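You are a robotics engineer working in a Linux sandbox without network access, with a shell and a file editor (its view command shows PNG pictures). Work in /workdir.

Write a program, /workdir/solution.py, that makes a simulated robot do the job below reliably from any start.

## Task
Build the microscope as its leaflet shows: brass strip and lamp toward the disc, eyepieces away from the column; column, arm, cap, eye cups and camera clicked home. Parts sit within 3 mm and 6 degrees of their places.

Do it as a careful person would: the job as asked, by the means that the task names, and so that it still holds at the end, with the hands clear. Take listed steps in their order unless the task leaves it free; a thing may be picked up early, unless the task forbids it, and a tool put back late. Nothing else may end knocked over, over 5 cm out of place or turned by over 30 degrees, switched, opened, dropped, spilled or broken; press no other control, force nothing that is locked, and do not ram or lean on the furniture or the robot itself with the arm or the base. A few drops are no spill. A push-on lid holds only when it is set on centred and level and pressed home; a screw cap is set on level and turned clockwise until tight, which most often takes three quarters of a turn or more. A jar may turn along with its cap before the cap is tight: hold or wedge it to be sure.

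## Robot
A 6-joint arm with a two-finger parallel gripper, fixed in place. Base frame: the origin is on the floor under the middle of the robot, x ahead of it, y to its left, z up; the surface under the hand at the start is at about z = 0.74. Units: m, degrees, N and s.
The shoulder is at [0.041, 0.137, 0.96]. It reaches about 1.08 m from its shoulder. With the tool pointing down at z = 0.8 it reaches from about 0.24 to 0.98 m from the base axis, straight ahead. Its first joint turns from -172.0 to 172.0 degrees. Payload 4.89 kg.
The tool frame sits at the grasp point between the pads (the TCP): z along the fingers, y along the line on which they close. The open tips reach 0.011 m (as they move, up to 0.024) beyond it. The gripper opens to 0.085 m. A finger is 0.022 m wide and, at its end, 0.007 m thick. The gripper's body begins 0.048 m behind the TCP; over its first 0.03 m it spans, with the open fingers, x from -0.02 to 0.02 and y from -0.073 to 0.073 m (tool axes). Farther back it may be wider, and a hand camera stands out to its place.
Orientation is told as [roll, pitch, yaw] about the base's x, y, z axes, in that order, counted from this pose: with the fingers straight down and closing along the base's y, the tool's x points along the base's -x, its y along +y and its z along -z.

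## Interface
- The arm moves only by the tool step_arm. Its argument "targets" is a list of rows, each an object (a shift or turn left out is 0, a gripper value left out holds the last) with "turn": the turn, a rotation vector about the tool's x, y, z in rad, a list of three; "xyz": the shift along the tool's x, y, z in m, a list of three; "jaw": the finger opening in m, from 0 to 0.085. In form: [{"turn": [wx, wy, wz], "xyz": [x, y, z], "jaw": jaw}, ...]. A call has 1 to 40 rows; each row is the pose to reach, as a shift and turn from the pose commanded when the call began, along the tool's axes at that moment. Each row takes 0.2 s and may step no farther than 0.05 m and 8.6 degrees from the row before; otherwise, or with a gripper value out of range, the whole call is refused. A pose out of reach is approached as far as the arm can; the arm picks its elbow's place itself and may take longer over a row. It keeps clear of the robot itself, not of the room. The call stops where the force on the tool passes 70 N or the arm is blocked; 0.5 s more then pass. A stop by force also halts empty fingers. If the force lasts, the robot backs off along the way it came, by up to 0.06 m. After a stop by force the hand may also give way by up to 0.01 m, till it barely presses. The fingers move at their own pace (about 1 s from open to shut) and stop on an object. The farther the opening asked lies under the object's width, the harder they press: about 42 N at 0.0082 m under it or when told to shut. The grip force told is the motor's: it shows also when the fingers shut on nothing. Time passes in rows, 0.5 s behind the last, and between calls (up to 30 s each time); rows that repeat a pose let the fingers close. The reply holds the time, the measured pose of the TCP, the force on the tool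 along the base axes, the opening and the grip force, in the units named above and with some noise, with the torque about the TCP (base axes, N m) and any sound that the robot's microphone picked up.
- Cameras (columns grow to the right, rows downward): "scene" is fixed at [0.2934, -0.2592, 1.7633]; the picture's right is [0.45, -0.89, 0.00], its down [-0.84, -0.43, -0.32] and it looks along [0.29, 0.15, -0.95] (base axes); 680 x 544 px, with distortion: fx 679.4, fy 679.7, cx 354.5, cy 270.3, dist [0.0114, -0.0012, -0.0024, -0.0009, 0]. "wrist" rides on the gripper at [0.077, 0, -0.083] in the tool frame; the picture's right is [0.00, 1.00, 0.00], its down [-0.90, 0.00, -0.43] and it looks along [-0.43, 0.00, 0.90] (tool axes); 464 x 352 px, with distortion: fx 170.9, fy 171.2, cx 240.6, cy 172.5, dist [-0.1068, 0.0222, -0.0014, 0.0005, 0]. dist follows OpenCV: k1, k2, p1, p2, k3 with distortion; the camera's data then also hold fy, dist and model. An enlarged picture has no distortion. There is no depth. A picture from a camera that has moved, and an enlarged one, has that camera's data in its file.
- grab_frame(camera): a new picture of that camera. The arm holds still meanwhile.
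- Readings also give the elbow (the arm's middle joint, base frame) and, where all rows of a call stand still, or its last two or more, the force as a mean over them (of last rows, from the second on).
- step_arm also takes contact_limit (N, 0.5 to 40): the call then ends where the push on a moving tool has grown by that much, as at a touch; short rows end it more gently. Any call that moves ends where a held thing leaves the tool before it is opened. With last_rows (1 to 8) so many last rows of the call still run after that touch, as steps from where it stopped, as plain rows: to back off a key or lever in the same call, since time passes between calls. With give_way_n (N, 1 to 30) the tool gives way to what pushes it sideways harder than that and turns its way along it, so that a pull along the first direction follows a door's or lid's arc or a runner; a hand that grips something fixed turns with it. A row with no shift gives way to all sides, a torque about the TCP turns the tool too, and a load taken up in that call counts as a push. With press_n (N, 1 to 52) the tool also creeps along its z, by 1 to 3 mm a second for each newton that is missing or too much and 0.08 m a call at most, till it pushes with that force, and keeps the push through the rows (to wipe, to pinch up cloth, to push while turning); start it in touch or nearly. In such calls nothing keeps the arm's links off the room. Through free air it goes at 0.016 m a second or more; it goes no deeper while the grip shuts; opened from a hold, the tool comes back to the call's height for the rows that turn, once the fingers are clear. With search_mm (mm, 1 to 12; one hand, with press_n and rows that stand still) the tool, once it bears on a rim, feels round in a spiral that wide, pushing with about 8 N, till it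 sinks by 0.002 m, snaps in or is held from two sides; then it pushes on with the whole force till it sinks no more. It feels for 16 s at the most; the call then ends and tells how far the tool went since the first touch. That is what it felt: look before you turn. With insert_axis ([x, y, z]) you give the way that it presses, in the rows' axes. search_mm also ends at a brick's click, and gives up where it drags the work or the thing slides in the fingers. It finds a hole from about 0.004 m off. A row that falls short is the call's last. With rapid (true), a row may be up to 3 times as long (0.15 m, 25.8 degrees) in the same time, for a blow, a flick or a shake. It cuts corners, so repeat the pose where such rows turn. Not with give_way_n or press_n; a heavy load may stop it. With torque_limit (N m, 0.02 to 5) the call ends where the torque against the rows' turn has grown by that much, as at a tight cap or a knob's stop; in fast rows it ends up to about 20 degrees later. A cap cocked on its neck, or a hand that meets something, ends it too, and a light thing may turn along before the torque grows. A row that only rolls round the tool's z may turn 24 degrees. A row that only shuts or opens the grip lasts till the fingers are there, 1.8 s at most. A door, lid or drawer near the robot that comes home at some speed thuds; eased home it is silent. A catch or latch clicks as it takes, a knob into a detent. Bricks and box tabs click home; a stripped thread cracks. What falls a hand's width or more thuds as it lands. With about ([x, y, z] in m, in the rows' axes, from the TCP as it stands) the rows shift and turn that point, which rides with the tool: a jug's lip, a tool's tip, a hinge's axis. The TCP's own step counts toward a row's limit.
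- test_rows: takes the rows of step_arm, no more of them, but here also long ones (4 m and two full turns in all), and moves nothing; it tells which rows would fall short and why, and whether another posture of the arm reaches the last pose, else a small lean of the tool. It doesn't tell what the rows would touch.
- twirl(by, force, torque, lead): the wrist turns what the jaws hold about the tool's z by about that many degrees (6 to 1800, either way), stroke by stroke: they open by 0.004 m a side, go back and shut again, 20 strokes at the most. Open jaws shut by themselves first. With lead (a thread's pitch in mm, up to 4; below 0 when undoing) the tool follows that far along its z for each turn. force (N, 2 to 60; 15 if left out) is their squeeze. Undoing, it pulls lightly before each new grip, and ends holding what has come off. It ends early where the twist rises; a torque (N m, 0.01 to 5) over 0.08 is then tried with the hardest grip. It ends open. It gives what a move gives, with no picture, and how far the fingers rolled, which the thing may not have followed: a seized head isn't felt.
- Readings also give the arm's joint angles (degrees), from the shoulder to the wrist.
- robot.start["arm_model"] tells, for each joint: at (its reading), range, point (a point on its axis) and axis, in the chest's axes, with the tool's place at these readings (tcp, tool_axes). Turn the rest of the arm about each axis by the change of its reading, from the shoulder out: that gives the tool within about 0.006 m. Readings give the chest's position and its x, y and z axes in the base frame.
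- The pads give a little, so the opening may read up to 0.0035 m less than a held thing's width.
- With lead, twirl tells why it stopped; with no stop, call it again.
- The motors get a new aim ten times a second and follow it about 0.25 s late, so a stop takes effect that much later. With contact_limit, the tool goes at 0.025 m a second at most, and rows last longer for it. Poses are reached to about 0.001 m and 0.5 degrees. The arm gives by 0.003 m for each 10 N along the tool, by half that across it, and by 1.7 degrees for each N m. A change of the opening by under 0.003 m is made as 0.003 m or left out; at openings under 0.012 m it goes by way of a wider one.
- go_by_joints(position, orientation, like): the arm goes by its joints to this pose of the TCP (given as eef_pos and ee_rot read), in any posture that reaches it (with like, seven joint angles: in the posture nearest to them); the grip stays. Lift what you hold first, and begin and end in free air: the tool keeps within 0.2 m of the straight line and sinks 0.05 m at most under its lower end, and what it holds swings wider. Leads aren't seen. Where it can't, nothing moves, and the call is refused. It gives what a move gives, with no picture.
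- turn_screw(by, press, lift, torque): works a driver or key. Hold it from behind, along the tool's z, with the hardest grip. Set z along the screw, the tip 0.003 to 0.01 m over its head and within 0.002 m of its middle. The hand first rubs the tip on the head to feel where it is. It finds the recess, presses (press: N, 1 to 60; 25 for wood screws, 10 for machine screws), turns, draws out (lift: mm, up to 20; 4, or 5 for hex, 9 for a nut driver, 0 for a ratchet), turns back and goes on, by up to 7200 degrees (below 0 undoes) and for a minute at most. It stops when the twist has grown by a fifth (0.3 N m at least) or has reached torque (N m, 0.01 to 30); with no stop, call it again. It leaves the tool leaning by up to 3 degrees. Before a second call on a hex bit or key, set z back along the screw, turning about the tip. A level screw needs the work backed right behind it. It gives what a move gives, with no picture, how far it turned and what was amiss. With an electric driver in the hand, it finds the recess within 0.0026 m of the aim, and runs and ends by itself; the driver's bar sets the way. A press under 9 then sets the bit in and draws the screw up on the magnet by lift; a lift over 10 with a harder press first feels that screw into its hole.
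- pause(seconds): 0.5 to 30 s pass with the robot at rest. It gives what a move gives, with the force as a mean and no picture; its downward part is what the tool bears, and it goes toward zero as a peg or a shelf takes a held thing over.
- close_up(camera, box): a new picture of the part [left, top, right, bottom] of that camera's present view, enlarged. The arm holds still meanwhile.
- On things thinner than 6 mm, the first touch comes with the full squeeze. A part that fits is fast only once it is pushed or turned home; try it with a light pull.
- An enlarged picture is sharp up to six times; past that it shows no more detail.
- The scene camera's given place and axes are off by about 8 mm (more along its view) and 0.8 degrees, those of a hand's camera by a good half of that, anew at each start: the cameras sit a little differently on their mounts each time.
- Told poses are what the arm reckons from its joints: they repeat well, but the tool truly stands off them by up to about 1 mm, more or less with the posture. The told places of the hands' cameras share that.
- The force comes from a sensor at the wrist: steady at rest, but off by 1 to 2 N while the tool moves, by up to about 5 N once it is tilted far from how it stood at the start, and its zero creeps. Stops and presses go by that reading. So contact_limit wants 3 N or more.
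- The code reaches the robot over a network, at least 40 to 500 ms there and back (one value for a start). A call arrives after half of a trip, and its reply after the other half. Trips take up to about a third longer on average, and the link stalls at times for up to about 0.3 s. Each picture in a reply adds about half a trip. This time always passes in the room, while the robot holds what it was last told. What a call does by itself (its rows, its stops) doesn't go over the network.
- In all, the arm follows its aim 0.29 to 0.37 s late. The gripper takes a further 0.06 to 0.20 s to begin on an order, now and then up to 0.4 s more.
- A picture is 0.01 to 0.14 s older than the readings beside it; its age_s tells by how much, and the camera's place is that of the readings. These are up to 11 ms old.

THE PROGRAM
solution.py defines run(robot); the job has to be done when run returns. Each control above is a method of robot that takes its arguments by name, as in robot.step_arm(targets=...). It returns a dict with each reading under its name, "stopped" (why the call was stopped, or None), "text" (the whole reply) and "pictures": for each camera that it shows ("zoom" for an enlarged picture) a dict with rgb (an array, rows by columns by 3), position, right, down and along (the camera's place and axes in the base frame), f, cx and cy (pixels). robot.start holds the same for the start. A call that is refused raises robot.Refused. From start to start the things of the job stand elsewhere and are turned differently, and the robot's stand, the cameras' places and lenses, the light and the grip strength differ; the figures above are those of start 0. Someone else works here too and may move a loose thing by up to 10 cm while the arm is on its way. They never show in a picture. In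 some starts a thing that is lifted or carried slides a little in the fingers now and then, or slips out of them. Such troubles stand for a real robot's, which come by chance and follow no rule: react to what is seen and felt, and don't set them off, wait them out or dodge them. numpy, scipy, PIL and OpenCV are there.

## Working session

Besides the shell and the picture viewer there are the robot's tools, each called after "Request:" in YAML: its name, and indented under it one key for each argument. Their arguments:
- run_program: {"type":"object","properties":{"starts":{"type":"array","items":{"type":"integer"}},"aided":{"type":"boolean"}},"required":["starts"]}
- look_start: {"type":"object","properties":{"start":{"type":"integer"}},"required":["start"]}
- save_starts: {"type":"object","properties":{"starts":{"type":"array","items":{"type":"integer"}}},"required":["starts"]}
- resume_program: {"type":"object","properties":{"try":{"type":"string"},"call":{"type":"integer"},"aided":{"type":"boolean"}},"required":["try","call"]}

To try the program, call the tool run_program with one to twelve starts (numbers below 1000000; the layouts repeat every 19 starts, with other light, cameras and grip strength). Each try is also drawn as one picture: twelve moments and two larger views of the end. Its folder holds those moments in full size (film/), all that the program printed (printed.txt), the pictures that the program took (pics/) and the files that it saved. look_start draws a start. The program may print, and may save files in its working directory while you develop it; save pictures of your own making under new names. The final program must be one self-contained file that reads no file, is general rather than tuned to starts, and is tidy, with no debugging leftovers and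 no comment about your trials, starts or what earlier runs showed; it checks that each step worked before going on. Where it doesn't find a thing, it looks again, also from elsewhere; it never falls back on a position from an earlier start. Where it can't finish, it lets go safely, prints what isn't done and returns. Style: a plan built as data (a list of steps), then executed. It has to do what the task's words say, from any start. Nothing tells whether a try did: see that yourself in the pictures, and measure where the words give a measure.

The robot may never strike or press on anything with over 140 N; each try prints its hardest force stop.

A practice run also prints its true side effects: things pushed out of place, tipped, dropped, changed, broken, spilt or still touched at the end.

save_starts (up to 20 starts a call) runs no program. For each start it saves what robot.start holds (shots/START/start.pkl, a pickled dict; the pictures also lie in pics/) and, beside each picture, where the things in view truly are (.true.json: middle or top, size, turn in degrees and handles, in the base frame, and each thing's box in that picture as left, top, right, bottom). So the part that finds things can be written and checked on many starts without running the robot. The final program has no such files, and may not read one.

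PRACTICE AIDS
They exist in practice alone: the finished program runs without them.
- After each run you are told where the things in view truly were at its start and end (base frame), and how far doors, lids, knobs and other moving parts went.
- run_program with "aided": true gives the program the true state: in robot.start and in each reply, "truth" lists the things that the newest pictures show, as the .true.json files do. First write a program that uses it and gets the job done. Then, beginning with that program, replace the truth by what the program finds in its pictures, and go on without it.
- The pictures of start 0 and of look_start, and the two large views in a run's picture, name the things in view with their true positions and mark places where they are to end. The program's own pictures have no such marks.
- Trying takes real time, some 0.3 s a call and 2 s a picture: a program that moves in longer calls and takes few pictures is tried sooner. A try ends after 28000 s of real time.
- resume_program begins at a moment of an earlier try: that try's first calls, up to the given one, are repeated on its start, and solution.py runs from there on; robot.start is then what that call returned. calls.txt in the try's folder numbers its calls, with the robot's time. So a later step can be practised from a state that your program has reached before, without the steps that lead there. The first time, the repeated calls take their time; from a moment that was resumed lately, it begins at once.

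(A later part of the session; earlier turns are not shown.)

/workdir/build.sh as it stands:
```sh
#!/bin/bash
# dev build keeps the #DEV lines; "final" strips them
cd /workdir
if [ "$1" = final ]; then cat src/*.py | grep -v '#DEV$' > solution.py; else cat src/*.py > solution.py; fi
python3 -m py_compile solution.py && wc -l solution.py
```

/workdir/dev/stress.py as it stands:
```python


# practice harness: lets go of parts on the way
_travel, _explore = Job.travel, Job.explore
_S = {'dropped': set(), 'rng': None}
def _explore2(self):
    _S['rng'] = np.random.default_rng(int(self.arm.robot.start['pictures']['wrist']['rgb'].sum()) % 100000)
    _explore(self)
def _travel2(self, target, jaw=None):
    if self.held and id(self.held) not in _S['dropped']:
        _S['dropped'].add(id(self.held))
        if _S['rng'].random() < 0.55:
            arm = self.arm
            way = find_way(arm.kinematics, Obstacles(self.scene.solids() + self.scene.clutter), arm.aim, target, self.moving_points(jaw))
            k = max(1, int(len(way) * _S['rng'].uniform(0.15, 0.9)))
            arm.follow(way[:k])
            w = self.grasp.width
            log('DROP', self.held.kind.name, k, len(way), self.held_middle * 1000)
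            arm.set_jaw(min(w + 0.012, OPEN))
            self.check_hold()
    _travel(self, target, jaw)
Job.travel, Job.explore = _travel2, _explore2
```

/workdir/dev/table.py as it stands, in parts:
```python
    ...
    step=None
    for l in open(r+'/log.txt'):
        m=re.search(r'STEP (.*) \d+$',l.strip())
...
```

```bash
cd /workdir && for f in runs/01[2-9]_*/log.txt runs/020_*/log.txt runs/023_*/log.txt; do grep -H -B4 "MISHAP.*slipped" $f | grep -E "left the tool|shut width|travel top|over:|MISHAP|SLID" | cut -c1-130 | sed 's/runs\///; s/\/log.txt//'; done | head -80; echo; grep -H SLID runs/01[2-9]_*/log.txt runs/020_*/log.txt runs/023_*/log.txt | cut -c1-140
```

```text
015_start7-[ 474.7]       >> stopped in row 5: the held thing left the tool; the commanded pose is now the measured o
015_start7-[ 474.7] MISHAP the arm was stopped on its way
015_start7-[ 477.9]   travel top 1.105 miss [-0.11 0.23 -0.1 ][0. 0.3 0. ]
015_start7:[ 477.9] MISHAP the eyepiece slipped out of the fingers
015_start7-[ 549.9]   shut width 30.0 of 30.5 force 32.6 [ 0.  -0.4  0.7] miss [ 0.79 -0.07 0.56][-0.13 -0.22 -0.09]
015_start7-[ 551.8]       >> stopped in row 7: the held thing left the tool; the commanded pose is now the measured o
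015_start7:[ 551.8] MISHAP the eyepiece slipped out of the fingers
020_start22-[ 356.9]   shut width 54.7 of 55.4 force 35.9 [0.7 0.3 0.6] miss [ 0.51 -0.49 0.07][-0.16 -0.04 -0.39]
020_start22-[ 359.6]       >> stopped in row 10: the held thing left the tool; the commanded pose is now the measured
020_start22:[ 361.2] MISHAP the zoom body slipped out of the fingers
020_start22-[ 474.4]   shut width 29.9 of 30.0 force 35.5 [ 0.5 -0.6  0.3] miss [ 0.34 -0.34 1.04][ 0.08 -0.3 -0.26]
020_start22-[ 479.2]       >> heard: thud / stopped in row 5: the held thing left the tool; the commanded pose is now
020_start22:[ 480.8] MISHAP the eyepiece slipped out of the fingers
020_start22-[ 552.6]   shut width 29.9 of 30.0 force 35.7 [ 0.6 -0.5  0.5] miss [ 0.21 -0.01 0.35][-0.2 -0.12 -0.05]
020_start22-[ 554.3]       >> stopped in row 6: the held thing left the tool; the commanded pose is now the measured 
020_start22:[ 555.8] MISHAP the eyepiece slipped out of the fingers
020_start23-[ 297.6]   shut width 27.9 of 28.0 force 37.6 [-0.1 -0.4  0.6] miss [ 0.14 -0.01 -0.12][ 0.02 -0.29 -0.09
020_start23-[ 304.6]       >> heard: thud / stopped in row 14: the held thing left the tool; the commanded pose is no
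020_start23:[ 306.2] MISHAP the column cap slipped out of the fingers
020_start27-[ 120.0]   shut width 18.1 of 18.0 force 30.8 [-0.2  0.   1.1] miss [0.62 0.12 0.17][-0.29 0.18 -0.35]
020_start27-[ 122.5]       >> stopped in row 10: the held thing left the tool; the commanded pose is now the measured
020_start27:[ 124.0] MISHAP the lamp slipped out of the fingers
020_start27-[ 597.2]   shut width 28.8 of 29.0 force 30.6 [ 1.6 -1.  -1.9] miss [-0.12 -0.26 0.09][ 0.09 -0.1 -0.16]
020_start27-[ 601.9]       >> heard: thud / stopped in row 6: the held thing left the tool; the commanded pose is now
020_start27:[ 603.4] MISHAP the binocular head slipped out of the fingers
020_start27-[ 733.2]   shut width 29.5 of 30.0 force 30.6 [-0.4  0.3  0.3] miss [-0.02 -0.63 -0.04][-0.26 0.08 0.02]
020_start27-[ 735.6]       >> stopped in row 9: the held thing left the tool; the commanded pose is now the measured 
020_start27:[ 737.2] MISHAP the eyepiece slipped out of the fingers
020_start35-[ 104.5]   shut width 56.7 of 58.0 force 34.4 [ 0.1 -0.4  1.8] miss [ 1.02 -0.58 0.8 ][-0.33 0.12 -0.16]
020_start35-[ 111.7]       >> stopped in row 11: the held thing left the tool; the commanded pose is now the measured
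020_start35:[ 113.5] MISHAP the stage disc slipped out of the fingers
020_start37-[ 404.9]   shut width 55.6 of 56.0 force 34.8 [0.8 0.2 0.8] miss [-0.29 0.22 0.04][-0.09 0.32 -0.1 ]
020_start37-[ 408.2]       >> stopped in row 10: the held thing left the tool; the commanded pose is now the measured
020_start37:[ 409.8] MISHAP the binocular head slipped out of the fingers
023_start52-[ 673.7]   shut width 28.3 of 29.2 force 33.2 [ 0.  -0.9  0.8] miss [ 0.65 -0.42 -0.36][ 0.15 -0.41 0.11]
023_start52-[ 676.3]       >> stopped in row 10: the held thing left the tool; the commanded pose is now the measured
023_start52:[ 677.9] MISHAP the camera adapter slipped out of the fingers
023_start52-[ 711.5]   shut width 28.8 of 29.2 force 32.6 [-0.2 -0.5  1.2] miss [ 0.07 -0.44 0.56][0.28 0.02 0.17]
023_start52-[ 714.3]       >> stopped in row 10: the held thing left the tool; the commanded pose is now the measured
023_start52:[ 715.9] MISHAP the camera adapter slipped out of the fingers

runs/023_start44/log.txt:[ 343.9]     SLID 0.89 [-2.52 -0.24 7.99][ -0.01 -12.86 -1.15]
```

```bash
cd /workdir && sed -i "s/if _S\['rng'\].random() < 0.55:/if _S['rng'].random() < (1 if self.held.kind is CUP else 0.45):/" dev/stress.py && ./build.sh && cat dev/stress.py >> solution.py && rm -rf tmp/src_025 && cp -r src tmp/src_025
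```

```text
2272 solution.py
```

Request:
run_program:
  starts: [0,3,5,6,8,14,17]
  aided: true

```text
start 0: the program ran to its end; ended at 1048 s after 588 calls; force stops 0; side effects: none; picture: runs/025_start0/film.png
truly, at the start (base frame, m): microscope foot middle [0.556, -0.13, 0.773], turned -90.0 degrees; black stage disc middle [0.461, 0.205, 0.753], turned -90.0 degrees; spot lamp middle [0.697, 0.285, 0.775], turned -33.0 degrees; black spacer sleeve middle [0.555, 0.229, 0.77], turned 3.0 degrees; zoom body middle [0.66, -0.276, 0.783], turned -42.0 degrees; binocular head middle [0.492, -0.295, 0.788], turned -90.0 degrees; eyepiece middle [0.577, -0.348, 0.769], turned 47.0 degrees; eyepiece middle [0.631, -0.46, 0.769], turned -90.0 degrees; silver camera adapter middle [0.47, -0.374, 0.768], turned -99.0 degrees; square column middle [0.631, 0.14, 0.843], turned -90.0 degrees; focus arm middle [0.544, 0.04, 0.769], turned -90.0 degrees; column cap middle [0.475, 0.137, 0.756], turned -78.0 degrees; grey eye cup middle [0.659, -0.363, 0.755], turned 109.0 degrees; grey eye cup middle [0.562, -0.437, 0.755], turned 63.0 degrees; blue camera middle [0.456, -0.465, 0.768], turned -90.0 degrees; folded orange t-shirt middle [0.56, 0.486, 0.769], turned -89.0 degrees
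truly, at the end (base frame, m): microscope foot middle [0.557, -0.13, 0.773], turned -90.0 degrees; black stage disc middle [0.537, -0.13, 0.769], turned -120.0 degrees; spot lamp middle [0.537, -0.191, 0.799], turned -91.0 degrees; zoom body middle [0.537, -0.129, 0.861], turned -39.0 degrees; binocular head middle [0.532, -0.129, 0.921], turned -91.0 degrees; eyepiece middle [0.51, -0.16, 0.955], turned 52.0 degrees; eyepiece middle [0.511, -0.098, 0.955], turned -83.0 degrees; silver camera adapter middle [0.549, -0.13, 0.951], turned -44.0 degrees; square column middle [0.632, -0.13, 0.859], turned -90.0 degrees; focus arm middle [0.58, -0.13, 0.864], turned -90.0 degrees; column cap middle [0.632, -0.13, 0.954], turned -90.0 degrees; grey eye cup middle [0.499, -0.098, 0.976], turned 111.0 degrees; grey eye cup middle [0.498, -0.16, 0.976], turned -11.0 degrees; blue camera middle [0.549, -0.13, 0.986], turned 180.0 degrees; green work board middle [0.536, -0.13, 0.757], turned -90.0 degrees; microscope leaflet middle [0.846, -0.219, 0.873], turned -99.0 degrees
stage disc: the stage disc is no longer where it was
column cap: the column cap slipped out of the fingers
left eye cup: the eye cup slipped out of the fingers
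right eye cup: the eye cup slipped out of the fingers
right eye cup: the eye cup did not go home
right eye cup: the eye cup did not go home
camera: the camera slipped out of the fingers
The microscope is built.

start 3: the program ran to its end; ended at 1341 s after 704 calls; force stops 0; side effects: none; picture: runs/025_start3/film.png
truly, at the start (base frame, m): microscope foot middle [0.556, -0.13, 0.773], turned -90.0 degrees; black stage disc middle [0.478, 0.219, 0.753], turned 50.0 degrees; spot lamp middle [0.663, 0.241, 0.783], turned -114.0 degrees; black spacer sleeve middle [0.373, 0.165, 0.767], turned -142.0 degrees; zoom body middle [0.412, -0.285, 0.783], turned 84.0 degrees; binocular head middle [0.492, -0.295, 0.788], turned -90.0 degrees; eyepiece middle [0.467, -0.392, 0.769], turned 119.0 degrees; eyepiece middle [0.59, -0.484, 0.769], turned -169.0 degrees; silver camera adapter middle [0.568, -0.331, 0.768], turned 174.0 degrees; square column middle [0.631, 0.14, 0.843], turned -90.0 degrees; focus arm middle [0.544, 0.04, 0.769], turned -90.0 degrees; column cap middle [0.456, 0.13, 0.756], turned -90.0 degrees; grey eye cup middle [0.65, -0.325, 0.755], turned 39.0 degrees; grey eye cup middle [0.546, -0.401, 0.755], turned 69.0 degrees; blue camera middle [0.456, -0.465, 0.768], turned -90.0 degrees; green work board middle [0.536, -0.13, 0.757], turned -90.0 degrees
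truly, at the end (base frame, m): microscope foot middle [0.557, -0.13, 0.773], turned -90.0 degrees; black stage disc middle [0.538, -0.13, 0.769], turned 8.0 degrees; zoom body middle [0.537, -0.13, 0.861], turned 88.0 degrees; binocular head middle [0.533, -0.13, 0.921], turned -91.0 degrees; eyepiece middle [0.512, -0.098, 0.955], turned 128.0 degrees; eyepiece middle [0.511, -0.16, 0.955], turned -154.0 degrees; silver camera adapter middle [0.549, -0.13, 0.951], turned -21.0 degrees; square column middle [0.632, -0.13, 0.859], turned -90.0 degrees; focus arm middle [0.579, -0.13, 0.864], turned -90.0 degrees; column cap middle [0.632, -0.13, 0.954], turned -91.0 degrees; grey eye cup middle [0.499, -0.16, 0.976], turned 63.0 degrees; grey eye cup middle [0.5, -0.098, 0.976], turned 68.0 degrees; blue camera middle [0.549, -0.13, 0.986], turned -1.0 degrees; green work board middle [0.536, -0.13, 0.757], turned -90.0 degrees; microscope leaflet middle [0.822, -0.217, 0.873], turned -91.0 degrees
column: the column slipped out of the fingers
sleeve: the sleeve slipped out of the fingers
right eyepiece: the eyepiece slipped out of the fingers
right eyepiece: the eyepiece is no longer where it was
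left eye cup: the eye cup slipped out of the fingers
right eye cup: the eye cup slipped out of the fingers
right eye cup: the eye cup did not go home
right eye cup: the grasp on the eye cup does not suit its seat
right eye cup: the eye cup did not go home
right eye cup: the eye cup did not go home
camera adapter: the camera adapter slipped out of the fingers
The microscope is built.

start 5: the program ran to its end; ended at 1030 s after 553 calls; force stops 0; side effects: none; picture: runs/025_start5/film.png
truly, at the start (base frame, m): microscope foot middle [0.671, -0.008, 0.773], turned 92.0 degrees; black stage disc middle [0.561, 0.305, 0.753], turned -90.0 degrees; spot lamp middle [0.711, 0.385, 0.775], turned 36.0 degrees; black spacer sleeve middle [0.502, 0.125, 0.77], turned -61.0 degrees; zoom body middle [0.492, -0.14, 0.783], turned 140.0 degrees; binocular head middle [0.608, -0.18, 0.788], turned -12.0 degrees; eyepiece middle [0.696, -0.227, 0.769], turned -93.0 degrees; eyepiece middle [0.745, -0.24, 0.769], turned -10.0 degrees; silver camera adapter middle [0.598, -0.257, 0.768], turned 90.0 degrees; square column middle [0.731, 0.24, 0.843], turned -90.0 degrees; focus arm middle [0.643, 0.14, 0.769], turned -90.0 degrees; column cap middle [0.556, 0.23, 0.756], turned -90.0 degrees; grey eye cup middle [0.746, -0.395, 0.755], turned -146.0 degrees; grey eye cup middle [0.634, -0.341, 0.755], turned 122.0 degrees; blue camera middle [0.556, -0.365, 0.768], turned -90.0 degrees; green work board middle [0.636, -0.03, 0.757], turned -90.0 degrees
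truly, at the end (base frame, m): microscope foot middle [0.671, -0.008, 0.773], turned 92.0 degrees; black stage disc middle [0.691, -0.007, 0.769], turned -132.0 degrees; spot lamp middle [0.689, 0.054, 0.799], turned 92.0 degrees; black spacer sleeve middle [0.597, -0.01, 0.821], turned -88.0 degrees; zoom body middle [0.691, -0.007, 0.861], turned 111.0 degrees; binocular head middle [0.695, -0.007, 0.921], turned 91.0 degrees; eyepiece middle [0.716, 0.025, 0.955], turned -170.0 degrees; eyepiece middle [0.718, -0.037, 0.955], turned 10.0 degrees; silver camera adapter middle [0.679, -0.007, 0.951], turned 132.0 degrees; square column middle [0.596, -0.01, 0.859], turned 92.0 degrees; focus arm middle [0.649, -0.008, 0.864], turned 92.0 degrees; column cap middle [0.597, -0.01, 0.954], turned -88.0 degrees; grey eye cup middle [0.73, -0.037, 0.976], turned -121.0 degrees; grey eye cup middle [0.728, 0.025, 0.976], turned 120.0 degrees; blue camera middle [0.679, -0.007, 0.986], turned 1.0 degrees; green work board middle [0.636, -0.03, 0.757], turned -90.0 degrees
sleeve: the sleeve slipped out of the fingers
head: the binocular head slipped out of the fingers
right eyepiece: the eyepiece slipped out of the fingers
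left eye cup: the eye cup slipped out of the fingers
left eye cup: the eye cup slipped out of the fingers
The microscope is built.

start 6: the program ran to its end; ended at 1812 s after 993 calls; force stops 0; side effects: scope cup0 on the floor; picture: runs/025_start6/film.png
truly, at the start (base frame, m): microscope foot middle [0.556, -0.13, 0.773], turned -90.0 degrees; black stage disc middle [0.444, 0.195, 0.753], turned 170.0 degrees; spot lamp middle [0.62, 0.284, 0.775], turned -8.0 degrees; black spacer sleeve middle [0.412, 0.283, 0.762], turned 124.0 degrees; zoom body middle [0.724, -0.305, 0.778], turned 104.0 degrees; binocular head middle [0.458, -0.287, 0.788], turned -30.0 degrees; eyepiece middle [0.583, -0.49, 0.769], turned -117.0 degrees; eyepiece middle [0.655, -0.43, 0.769], turned -120.0 degrees; silver camera adapter middle [0.456, -0.39, 0.768], turned -90.0 degrees; square column middle [0.631, 0.14, 0.843], turned -90.0 degrees; focus arm middle [0.544, 0.04, 0.769], turned -90.0 degrees; column cap middle [0.475, 0.115, 0.756], turned 104.0 degrees; grey eye cup middle [0.58, -0.419, 0.755], turned 34.0 degrees; grey eye cup middle [0.512, -0.461, 0.755], turned 156.0 degrees; blue camera middle [0.456, -0.465, 0.768], turned -90.0 degrees; address label middle [0.499, -0.6, 0.815], turned -90.0 degrees
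truly, at the end (base frame, m): microscope foot middle [0.556, -0.13, 0.773], turned -90.0 degrees; black stage disc middle [0.536, -0.13, 0.769], turned 125.0 degrees; spot lamp middle [0.536, -0.191, 0.799], turned -90.0 degrees; black spacer sleeve middle [0.632, -0.13, 0.82], turned 0.0 degrees; zoom body middle [0.537, -0.129, 0.861], turned 148.0 degrees; binocular head middle [0.533, -0.129, 0.921], turned -91.0 degrees; eyepiece middle [0.51, -0.16, 0.955], turned -102.0 degrees; eyepiece middle [0.512, -0.098, 0.955], turned -122.0 degrees; silver camera adapter middle [0.456, -0.39, 0.768], turned -90.0 degrees; square column middle [0.631, -0.13, 0.859], turned -90.0 degrees; focus arm middle [0.579, -0.13, 0.864], turned -90.0 degrees; column cap middle [0.631, -0.13, 0.954], turned 90.0 degrees; grey eye cup middle [0.101, -0.567, 0.016], turned 122.0 degrees; grey eye cup middle [0.5, -0.097, 0.976], turned 171.0 degrees; blue camera middle [0.456, -0.465, 0.768], turned -90.0 degrees; folded orange t-shirt middle [0.56, 0.486, 0.769], turned -89.0 degrees
lamp: the lamp slipped out of the fingers
column: the column slipped out of the fingers
head: the binocular head slipped out of the fingers
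head: the binocular head is not in the fingers as it should be
left eyepiece: the eyepiece slipped out of the fingers
left eye cup: the eye cup slipped out of the fingers
left eye cup: the eye cup slipped out of the fingers
right eye cup: the eye cup is no longer where it was
right eye cup: no eye cup is to be seen
right eye cup: no eye cup is to be seen
right eye cup: no eye cup is to be seen
right eye cup: no eye cup is to be seen
right eye cup: no eye cup is to be seen
right eye cup: no eye cup is to be seen
right eye cup: no eye cup is to be seen
right eye cup: no eye cup is to be seen
right eye cup: no eye cup is to be seen
right eye cup: no eye cup is to be seen
right eye cup: no eye cup is to be seen
Stopped: the right eye cup could not be built in
Not done: right eye cup, head in line, camera adapter, camera, head still in line

start 8: the program ran to its end; ended at 1463 s after 680 calls; force stops 0; side effects: scope eye1 was dropped, not set down; scope arm was dropped, not set down; scope camera was dropped, not set down; picture: runs/025_start8/film.png
truly, at the start (base frame, m): microscope foot middle [0.656, -0.03, 0.773], turned -90.0 degrees; black stage disc middle [0.561, 0.305, 0.753], turned -90.0 degrees; spot lamp middle [0.774, 0.09, 0.783], turned 124.0 degrees; black spacer sleeve middle [0.63, 0.38, 0.762], turned -60.0 degrees; zoom body middle [0.775, -0.175, 0.783], turned 139.0 degrees; binocular head middle [0.612, -0.228, 0.788], turned -2.0 degrees; eyepiece middle [0.731, -0.29, 0.769], turned -90.0 degrees; eyepiece middle [0.731, -0.36, 0.769], turned -90.0 degrees; silver camera adapter middle [0.556, -0.29, 0.768], turned -90.0 degrees; square column middle [0.731, 0.24, 0.843], turned -90.0 degrees; focus arm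 middle [0.643, 0.14, 0.769], turned -90.0 degrees; column cap middle [0.556, 0.23, 0.756], turned -90.0 degrees; grey eye cup middle [0.676, -0.311, 0.755], turned 128.0 degrees; grey eye cup middle [0.657, -0.393, 0.755], turned -168.0 degrees; blue camera middle [0.556, -0.365, 0.768], turned -90.0 degrees; folded orange t-shirt middle [0.659, 0.586, 0.769], turned -89.0 degrees
truly, at the end (base frame, m): microscope foot middle [0.657, -0.03, 0.773], turned -90.0 degrees; black stage disc middle [0.637, -0.029, 0.769], turned -120.0 degrees; zoom body middle [0.637, -0.03, 0.861], turned 153.0 degrees; binocular head middle [0.632, -0.03, 0.921], turned -91.0 degrees; eyepiece middle [0.611, 0.001, 0.955], turned -67.0 degrees; eyepiece middle [0.61, -0.06, 0.955], turned -57.0 degrees; silver camera adapter middle [0.648, -0.03, 0.951], turned -46.0 degrees; square column middle [0.732, -0.03, 0.859], turned -91.0 degrees; focus arm middle [0.679, -0.03, 0.864], turned -90.0 degrees; column cap middle [0.732, -0.03, 0.954], turned -91.0 degrees; grey eye cup middle [0.599, 0.001, 0.976], turned 161.0 degrees; grey eye cup middle [0.598, -0.06, 0.976], turned -152.0 degrees; blue camera middle [0.648, -0.03, 0.986], turned -1.0 degrees; green work board middle [0.636, -0.03, 0.757], turned -90.0 degrees; microscope leaflet middle [0.949, -0.156, 0.873], turned -96.0 degrees
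stage disc: the stage disc slipped out of the fingers
sleeve: the sleeve slipped out of the fingers
focus arm: the focus arm slipped out of the fingers
column cap: the column cap is no longer where it was
column cap: the column cap slipped out of the fingers
right eyepiece: the eyepiece slipped out of the fingers
left eye cup: the eye cup slipped out of the fingers
right eye cup: the eye cup slipped out of the fingers
camera: the camera slipped out of the fingers
The microscope is built.

start 14: the program ran to its end; ended at 1614 s after 907 calls; force stops 0; side effects: scope arm was dropped, not set down; scope head was dropped, not set down; scope eye0 was dropped, not set down; scope eye1 was dropped, not set down; picture: runs/025_start14/film.png
truly, at the start (base frame, m): microscope foot middle [0.556, -0.03, 0.773], turned -90.0 degrees; black stage disc middle [0.461, 0.305, 0.753], turned -90.0 degrees; spot lamp middle [0.725, 0.202, 0.75], turned -106.0 degrees; black spacer sleeve middle [0.563, 0.377, 0.762], turned 121.0 degrees; zoom body middle [0.718, -0.174, 0.779], turned 116.0 degrees; binocular head middle [0.514, -0.165, 0.788], turned 175.0 degrees; eyepiece middle [0.644, -0.297, 0.769], turned -70.0 degrees; eyepiece middle [0.631, -0.36, 0.769], turned -90.0 degrees; silver camera adapter middle [0.49, -0.295, 0.768], turned -180.0 degrees; square column middle [0.631, 0.24, 0.843], turned -90.0 degrees; focus arm middle [0.491, 0.143, 0.769], turned -95.0 degrees; column cap middle [0.456, 0.23, 0.756], turned -90.0 degrees; grey eye cup middle [0.582, -0.281, 0.755], turned -53.0 degrees; grey eye cup middle [0.524, -0.36, 0.755], turned -18.0 degrees; blue camera middle [0.453, -0.355, 0.768], turned -99.0 degrees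; folded orange t-shirt middle [0.559, 0.586, 0.769], turned -89.0 degrees
truly, at the end (base frame, m): microscope foot middle [0.556, -0.03, 0.773], turned -90.0 degrees; black stage disc middle [0.537, -0.03, 0.769], turned -130.0 degrees; spot lamp middle [0.536, -0.091, 0.799], turned -91.0 degrees; black spacer sleeve middle [0.631, -0.03, 0.82], turned 0.0 degrees; zoom body middle [0.536, -0.03, 0.861], turned 81.0 degrees; binocular head middle [0.532, -0.03, 0.921], turned -90.0 degrees; eyepiece middle [0.511, 0.001, 0.955], turned -50.0 degrees; eyepiece middle [0.099, -0.141, 0.061], turned 44.0 degrees; silver camera adapter middle [0.49, -0.295, 0.768], turned -180.0 degrees; square column middle [0.631, -0.03, 0.859], turned -90.0 degrees; focus arm middle [0.579, -0.03, 0.864], turned -90.0 degrees; column cap middle [0.631, -0.03, 0.954], turned -90.0 degrees; grey eye cup middle [0.582, -0.281, 0.755], turned -53.0 degrees; grey eye cup middle [0.524, -0.36, 0.755], turned -18.0 degrees; blue camera middle [0.453, -0.355, 0.768], turned -99.0 degrees; folded orange t-shirt middle [0.559, 0.586, 0.769], turned -89.0 degrees
stage disc: the stage disc slipped out of the fingers
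lamp: the lamp slipped out of the fingers
focus arm: the focus arm slipped out of the fingers
head: the binocular head slipped out of the fingers
left eyepiece: the eyepiece slipped out of the fingers
left eyepiece: the eyepiece slipped out of the fingers
right eyepiece: no eyepiece is to be seen
right eyepiece: no eyepiece is to be seen
right eyepiece: no eyepiece is to be seen
right eyepiece: no eyepiece is to be seen
right eyepiece: no eyepiece is to be seen
right eyepiece: no eyepiece is to be seen
right eyepiece: no eyepiece is to be seen
right eyepiece: no eyepiece is to be seen
right eyepiece: no eyepiece is to be seen
right eyepiece: no eyepiece is to be seen
right eyepiece: no eyepiece is to be seen
right eyepiece: no eyepiece is to be seen
Stopped: the right eyepiece could not be built in
Not done: right eyepiece, left eye cup, right eye cup, head in line, camera adapter, camera, head still in line

start 17: the program ran to its end; ended at 1268 s after 551 calls; force stops 0; side effects: none; picture: runs/025_start17/film.png
truly, at the start (base frame, m): microscope foot middle [0.556, -0.03, 0.773], turned -90.0 degrees; black stage disc middle [0.461, 0.305, 0.753], turned -90.0 degrees; spot lamp middle [0.637, 0.384, 0.775], turned 96.0 degrees; black spacer sleeve middle [0.374, 0.325, 0.768], turned -150.0 degrees; zoom body middle [0.671, -0.221, 0.783], turned 151.0 degrees; binocular head middle [0.492, -0.195, 0.788], turned -90.0 degrees; eyepiece middle [0.665, -0.311, 0.769], turned -25.0 degrees; eyepiece middle [0.631, -0.36, 0.769], turned -90.0 degrees; silver camera adapter middle [0.47, -0.28, 0.768], turned 116.0 degrees; square column middle [0.631, 0.24, 0.843], turned -90.0 degrees; focus arm middle [0.543, 0.14, 0.769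], turned -90.0 degrees; column cap middle [0.432, 0.223, 0.756], turned 10.0 degrees; grey eye cup middle [0.55, -0.281, 0.755], turned 152.0 degrees; grey eye cup middle [0.589, -0.225, 0.755], turned 75.0 degrees; blue camera middle [0.462, -0.395, 0.768], turned 70.0 degrees; address label middle [0.499, -0.5, 0.815], turned -90.0 degrees
truly, at the end (base frame, m): microscope foot middle [0.556, -0.03, 0.773], turned -90.0 degrees; black stage disc middle [0.536, -0.03, 0.769], turned -148.0 degrees; spot lamp middle [0.53, 0.256, 0.758], turned -70.0 degrees; black spacer sleeve middle [0.374, 0.325, 0.768], turned -150.0 degrees; zoom body middle [0.671, -0.221, 0.783], turned 151.0 degrees; binocular head middle [0.492, -0.195, 0.788], turned -90.0 degrees; square column middle [0.631, 0.24, 0.843], turned -90.0 degrees; focus arm middle [0.543, 0.14, 0.769], turned -90.0 degrees; column cap middle [0.432, 0.223, 0.756], turned 10.0 degrees; grey eye cup middle [0.589, -0.225, 0.755], turned 75.0 degrees; green work board middle [0.536, -0.03, 0.757], turned -90.0 degrees; orange t-shirt middle [0.871, 0.294, 0.793], its own corners (two of the hem, then the upper outer ends) [[0.963, 0.266, 0.742], [0.917, 0.284, 0.741], [0.96, 0.358, 0.755], [0.949, 0.339, 0.745]], the middle of its top edge [0.848, 0.295, 0.834], 11% lying open
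stage disc: the stage disc slipped out of the fingers
lamp: the lamp slipped out of the fingers
lamp: no lamp is to be seen
lamp: no lamp is to be seen
lamp: no lamp is to be seen
lamp: no lamp is to be seen
lamp: no lamp is to be seen
lamp: no lamp is to be seen
lamp: no lamp is to be seen
lamp: no lamp is to be seen
lamp: no lamp is to be seen
lamp: no lamp is to be seen
lamp: the lamp is no longer where it was
Stopped: the lamp could not be built in
Not done: lamp, column, sleeve, focus arm, column cap, zoom body, head, left eyepiece, right eyepiece, left eye cup, right eye cup, head in line, camera adapter, camera, head still in line
```

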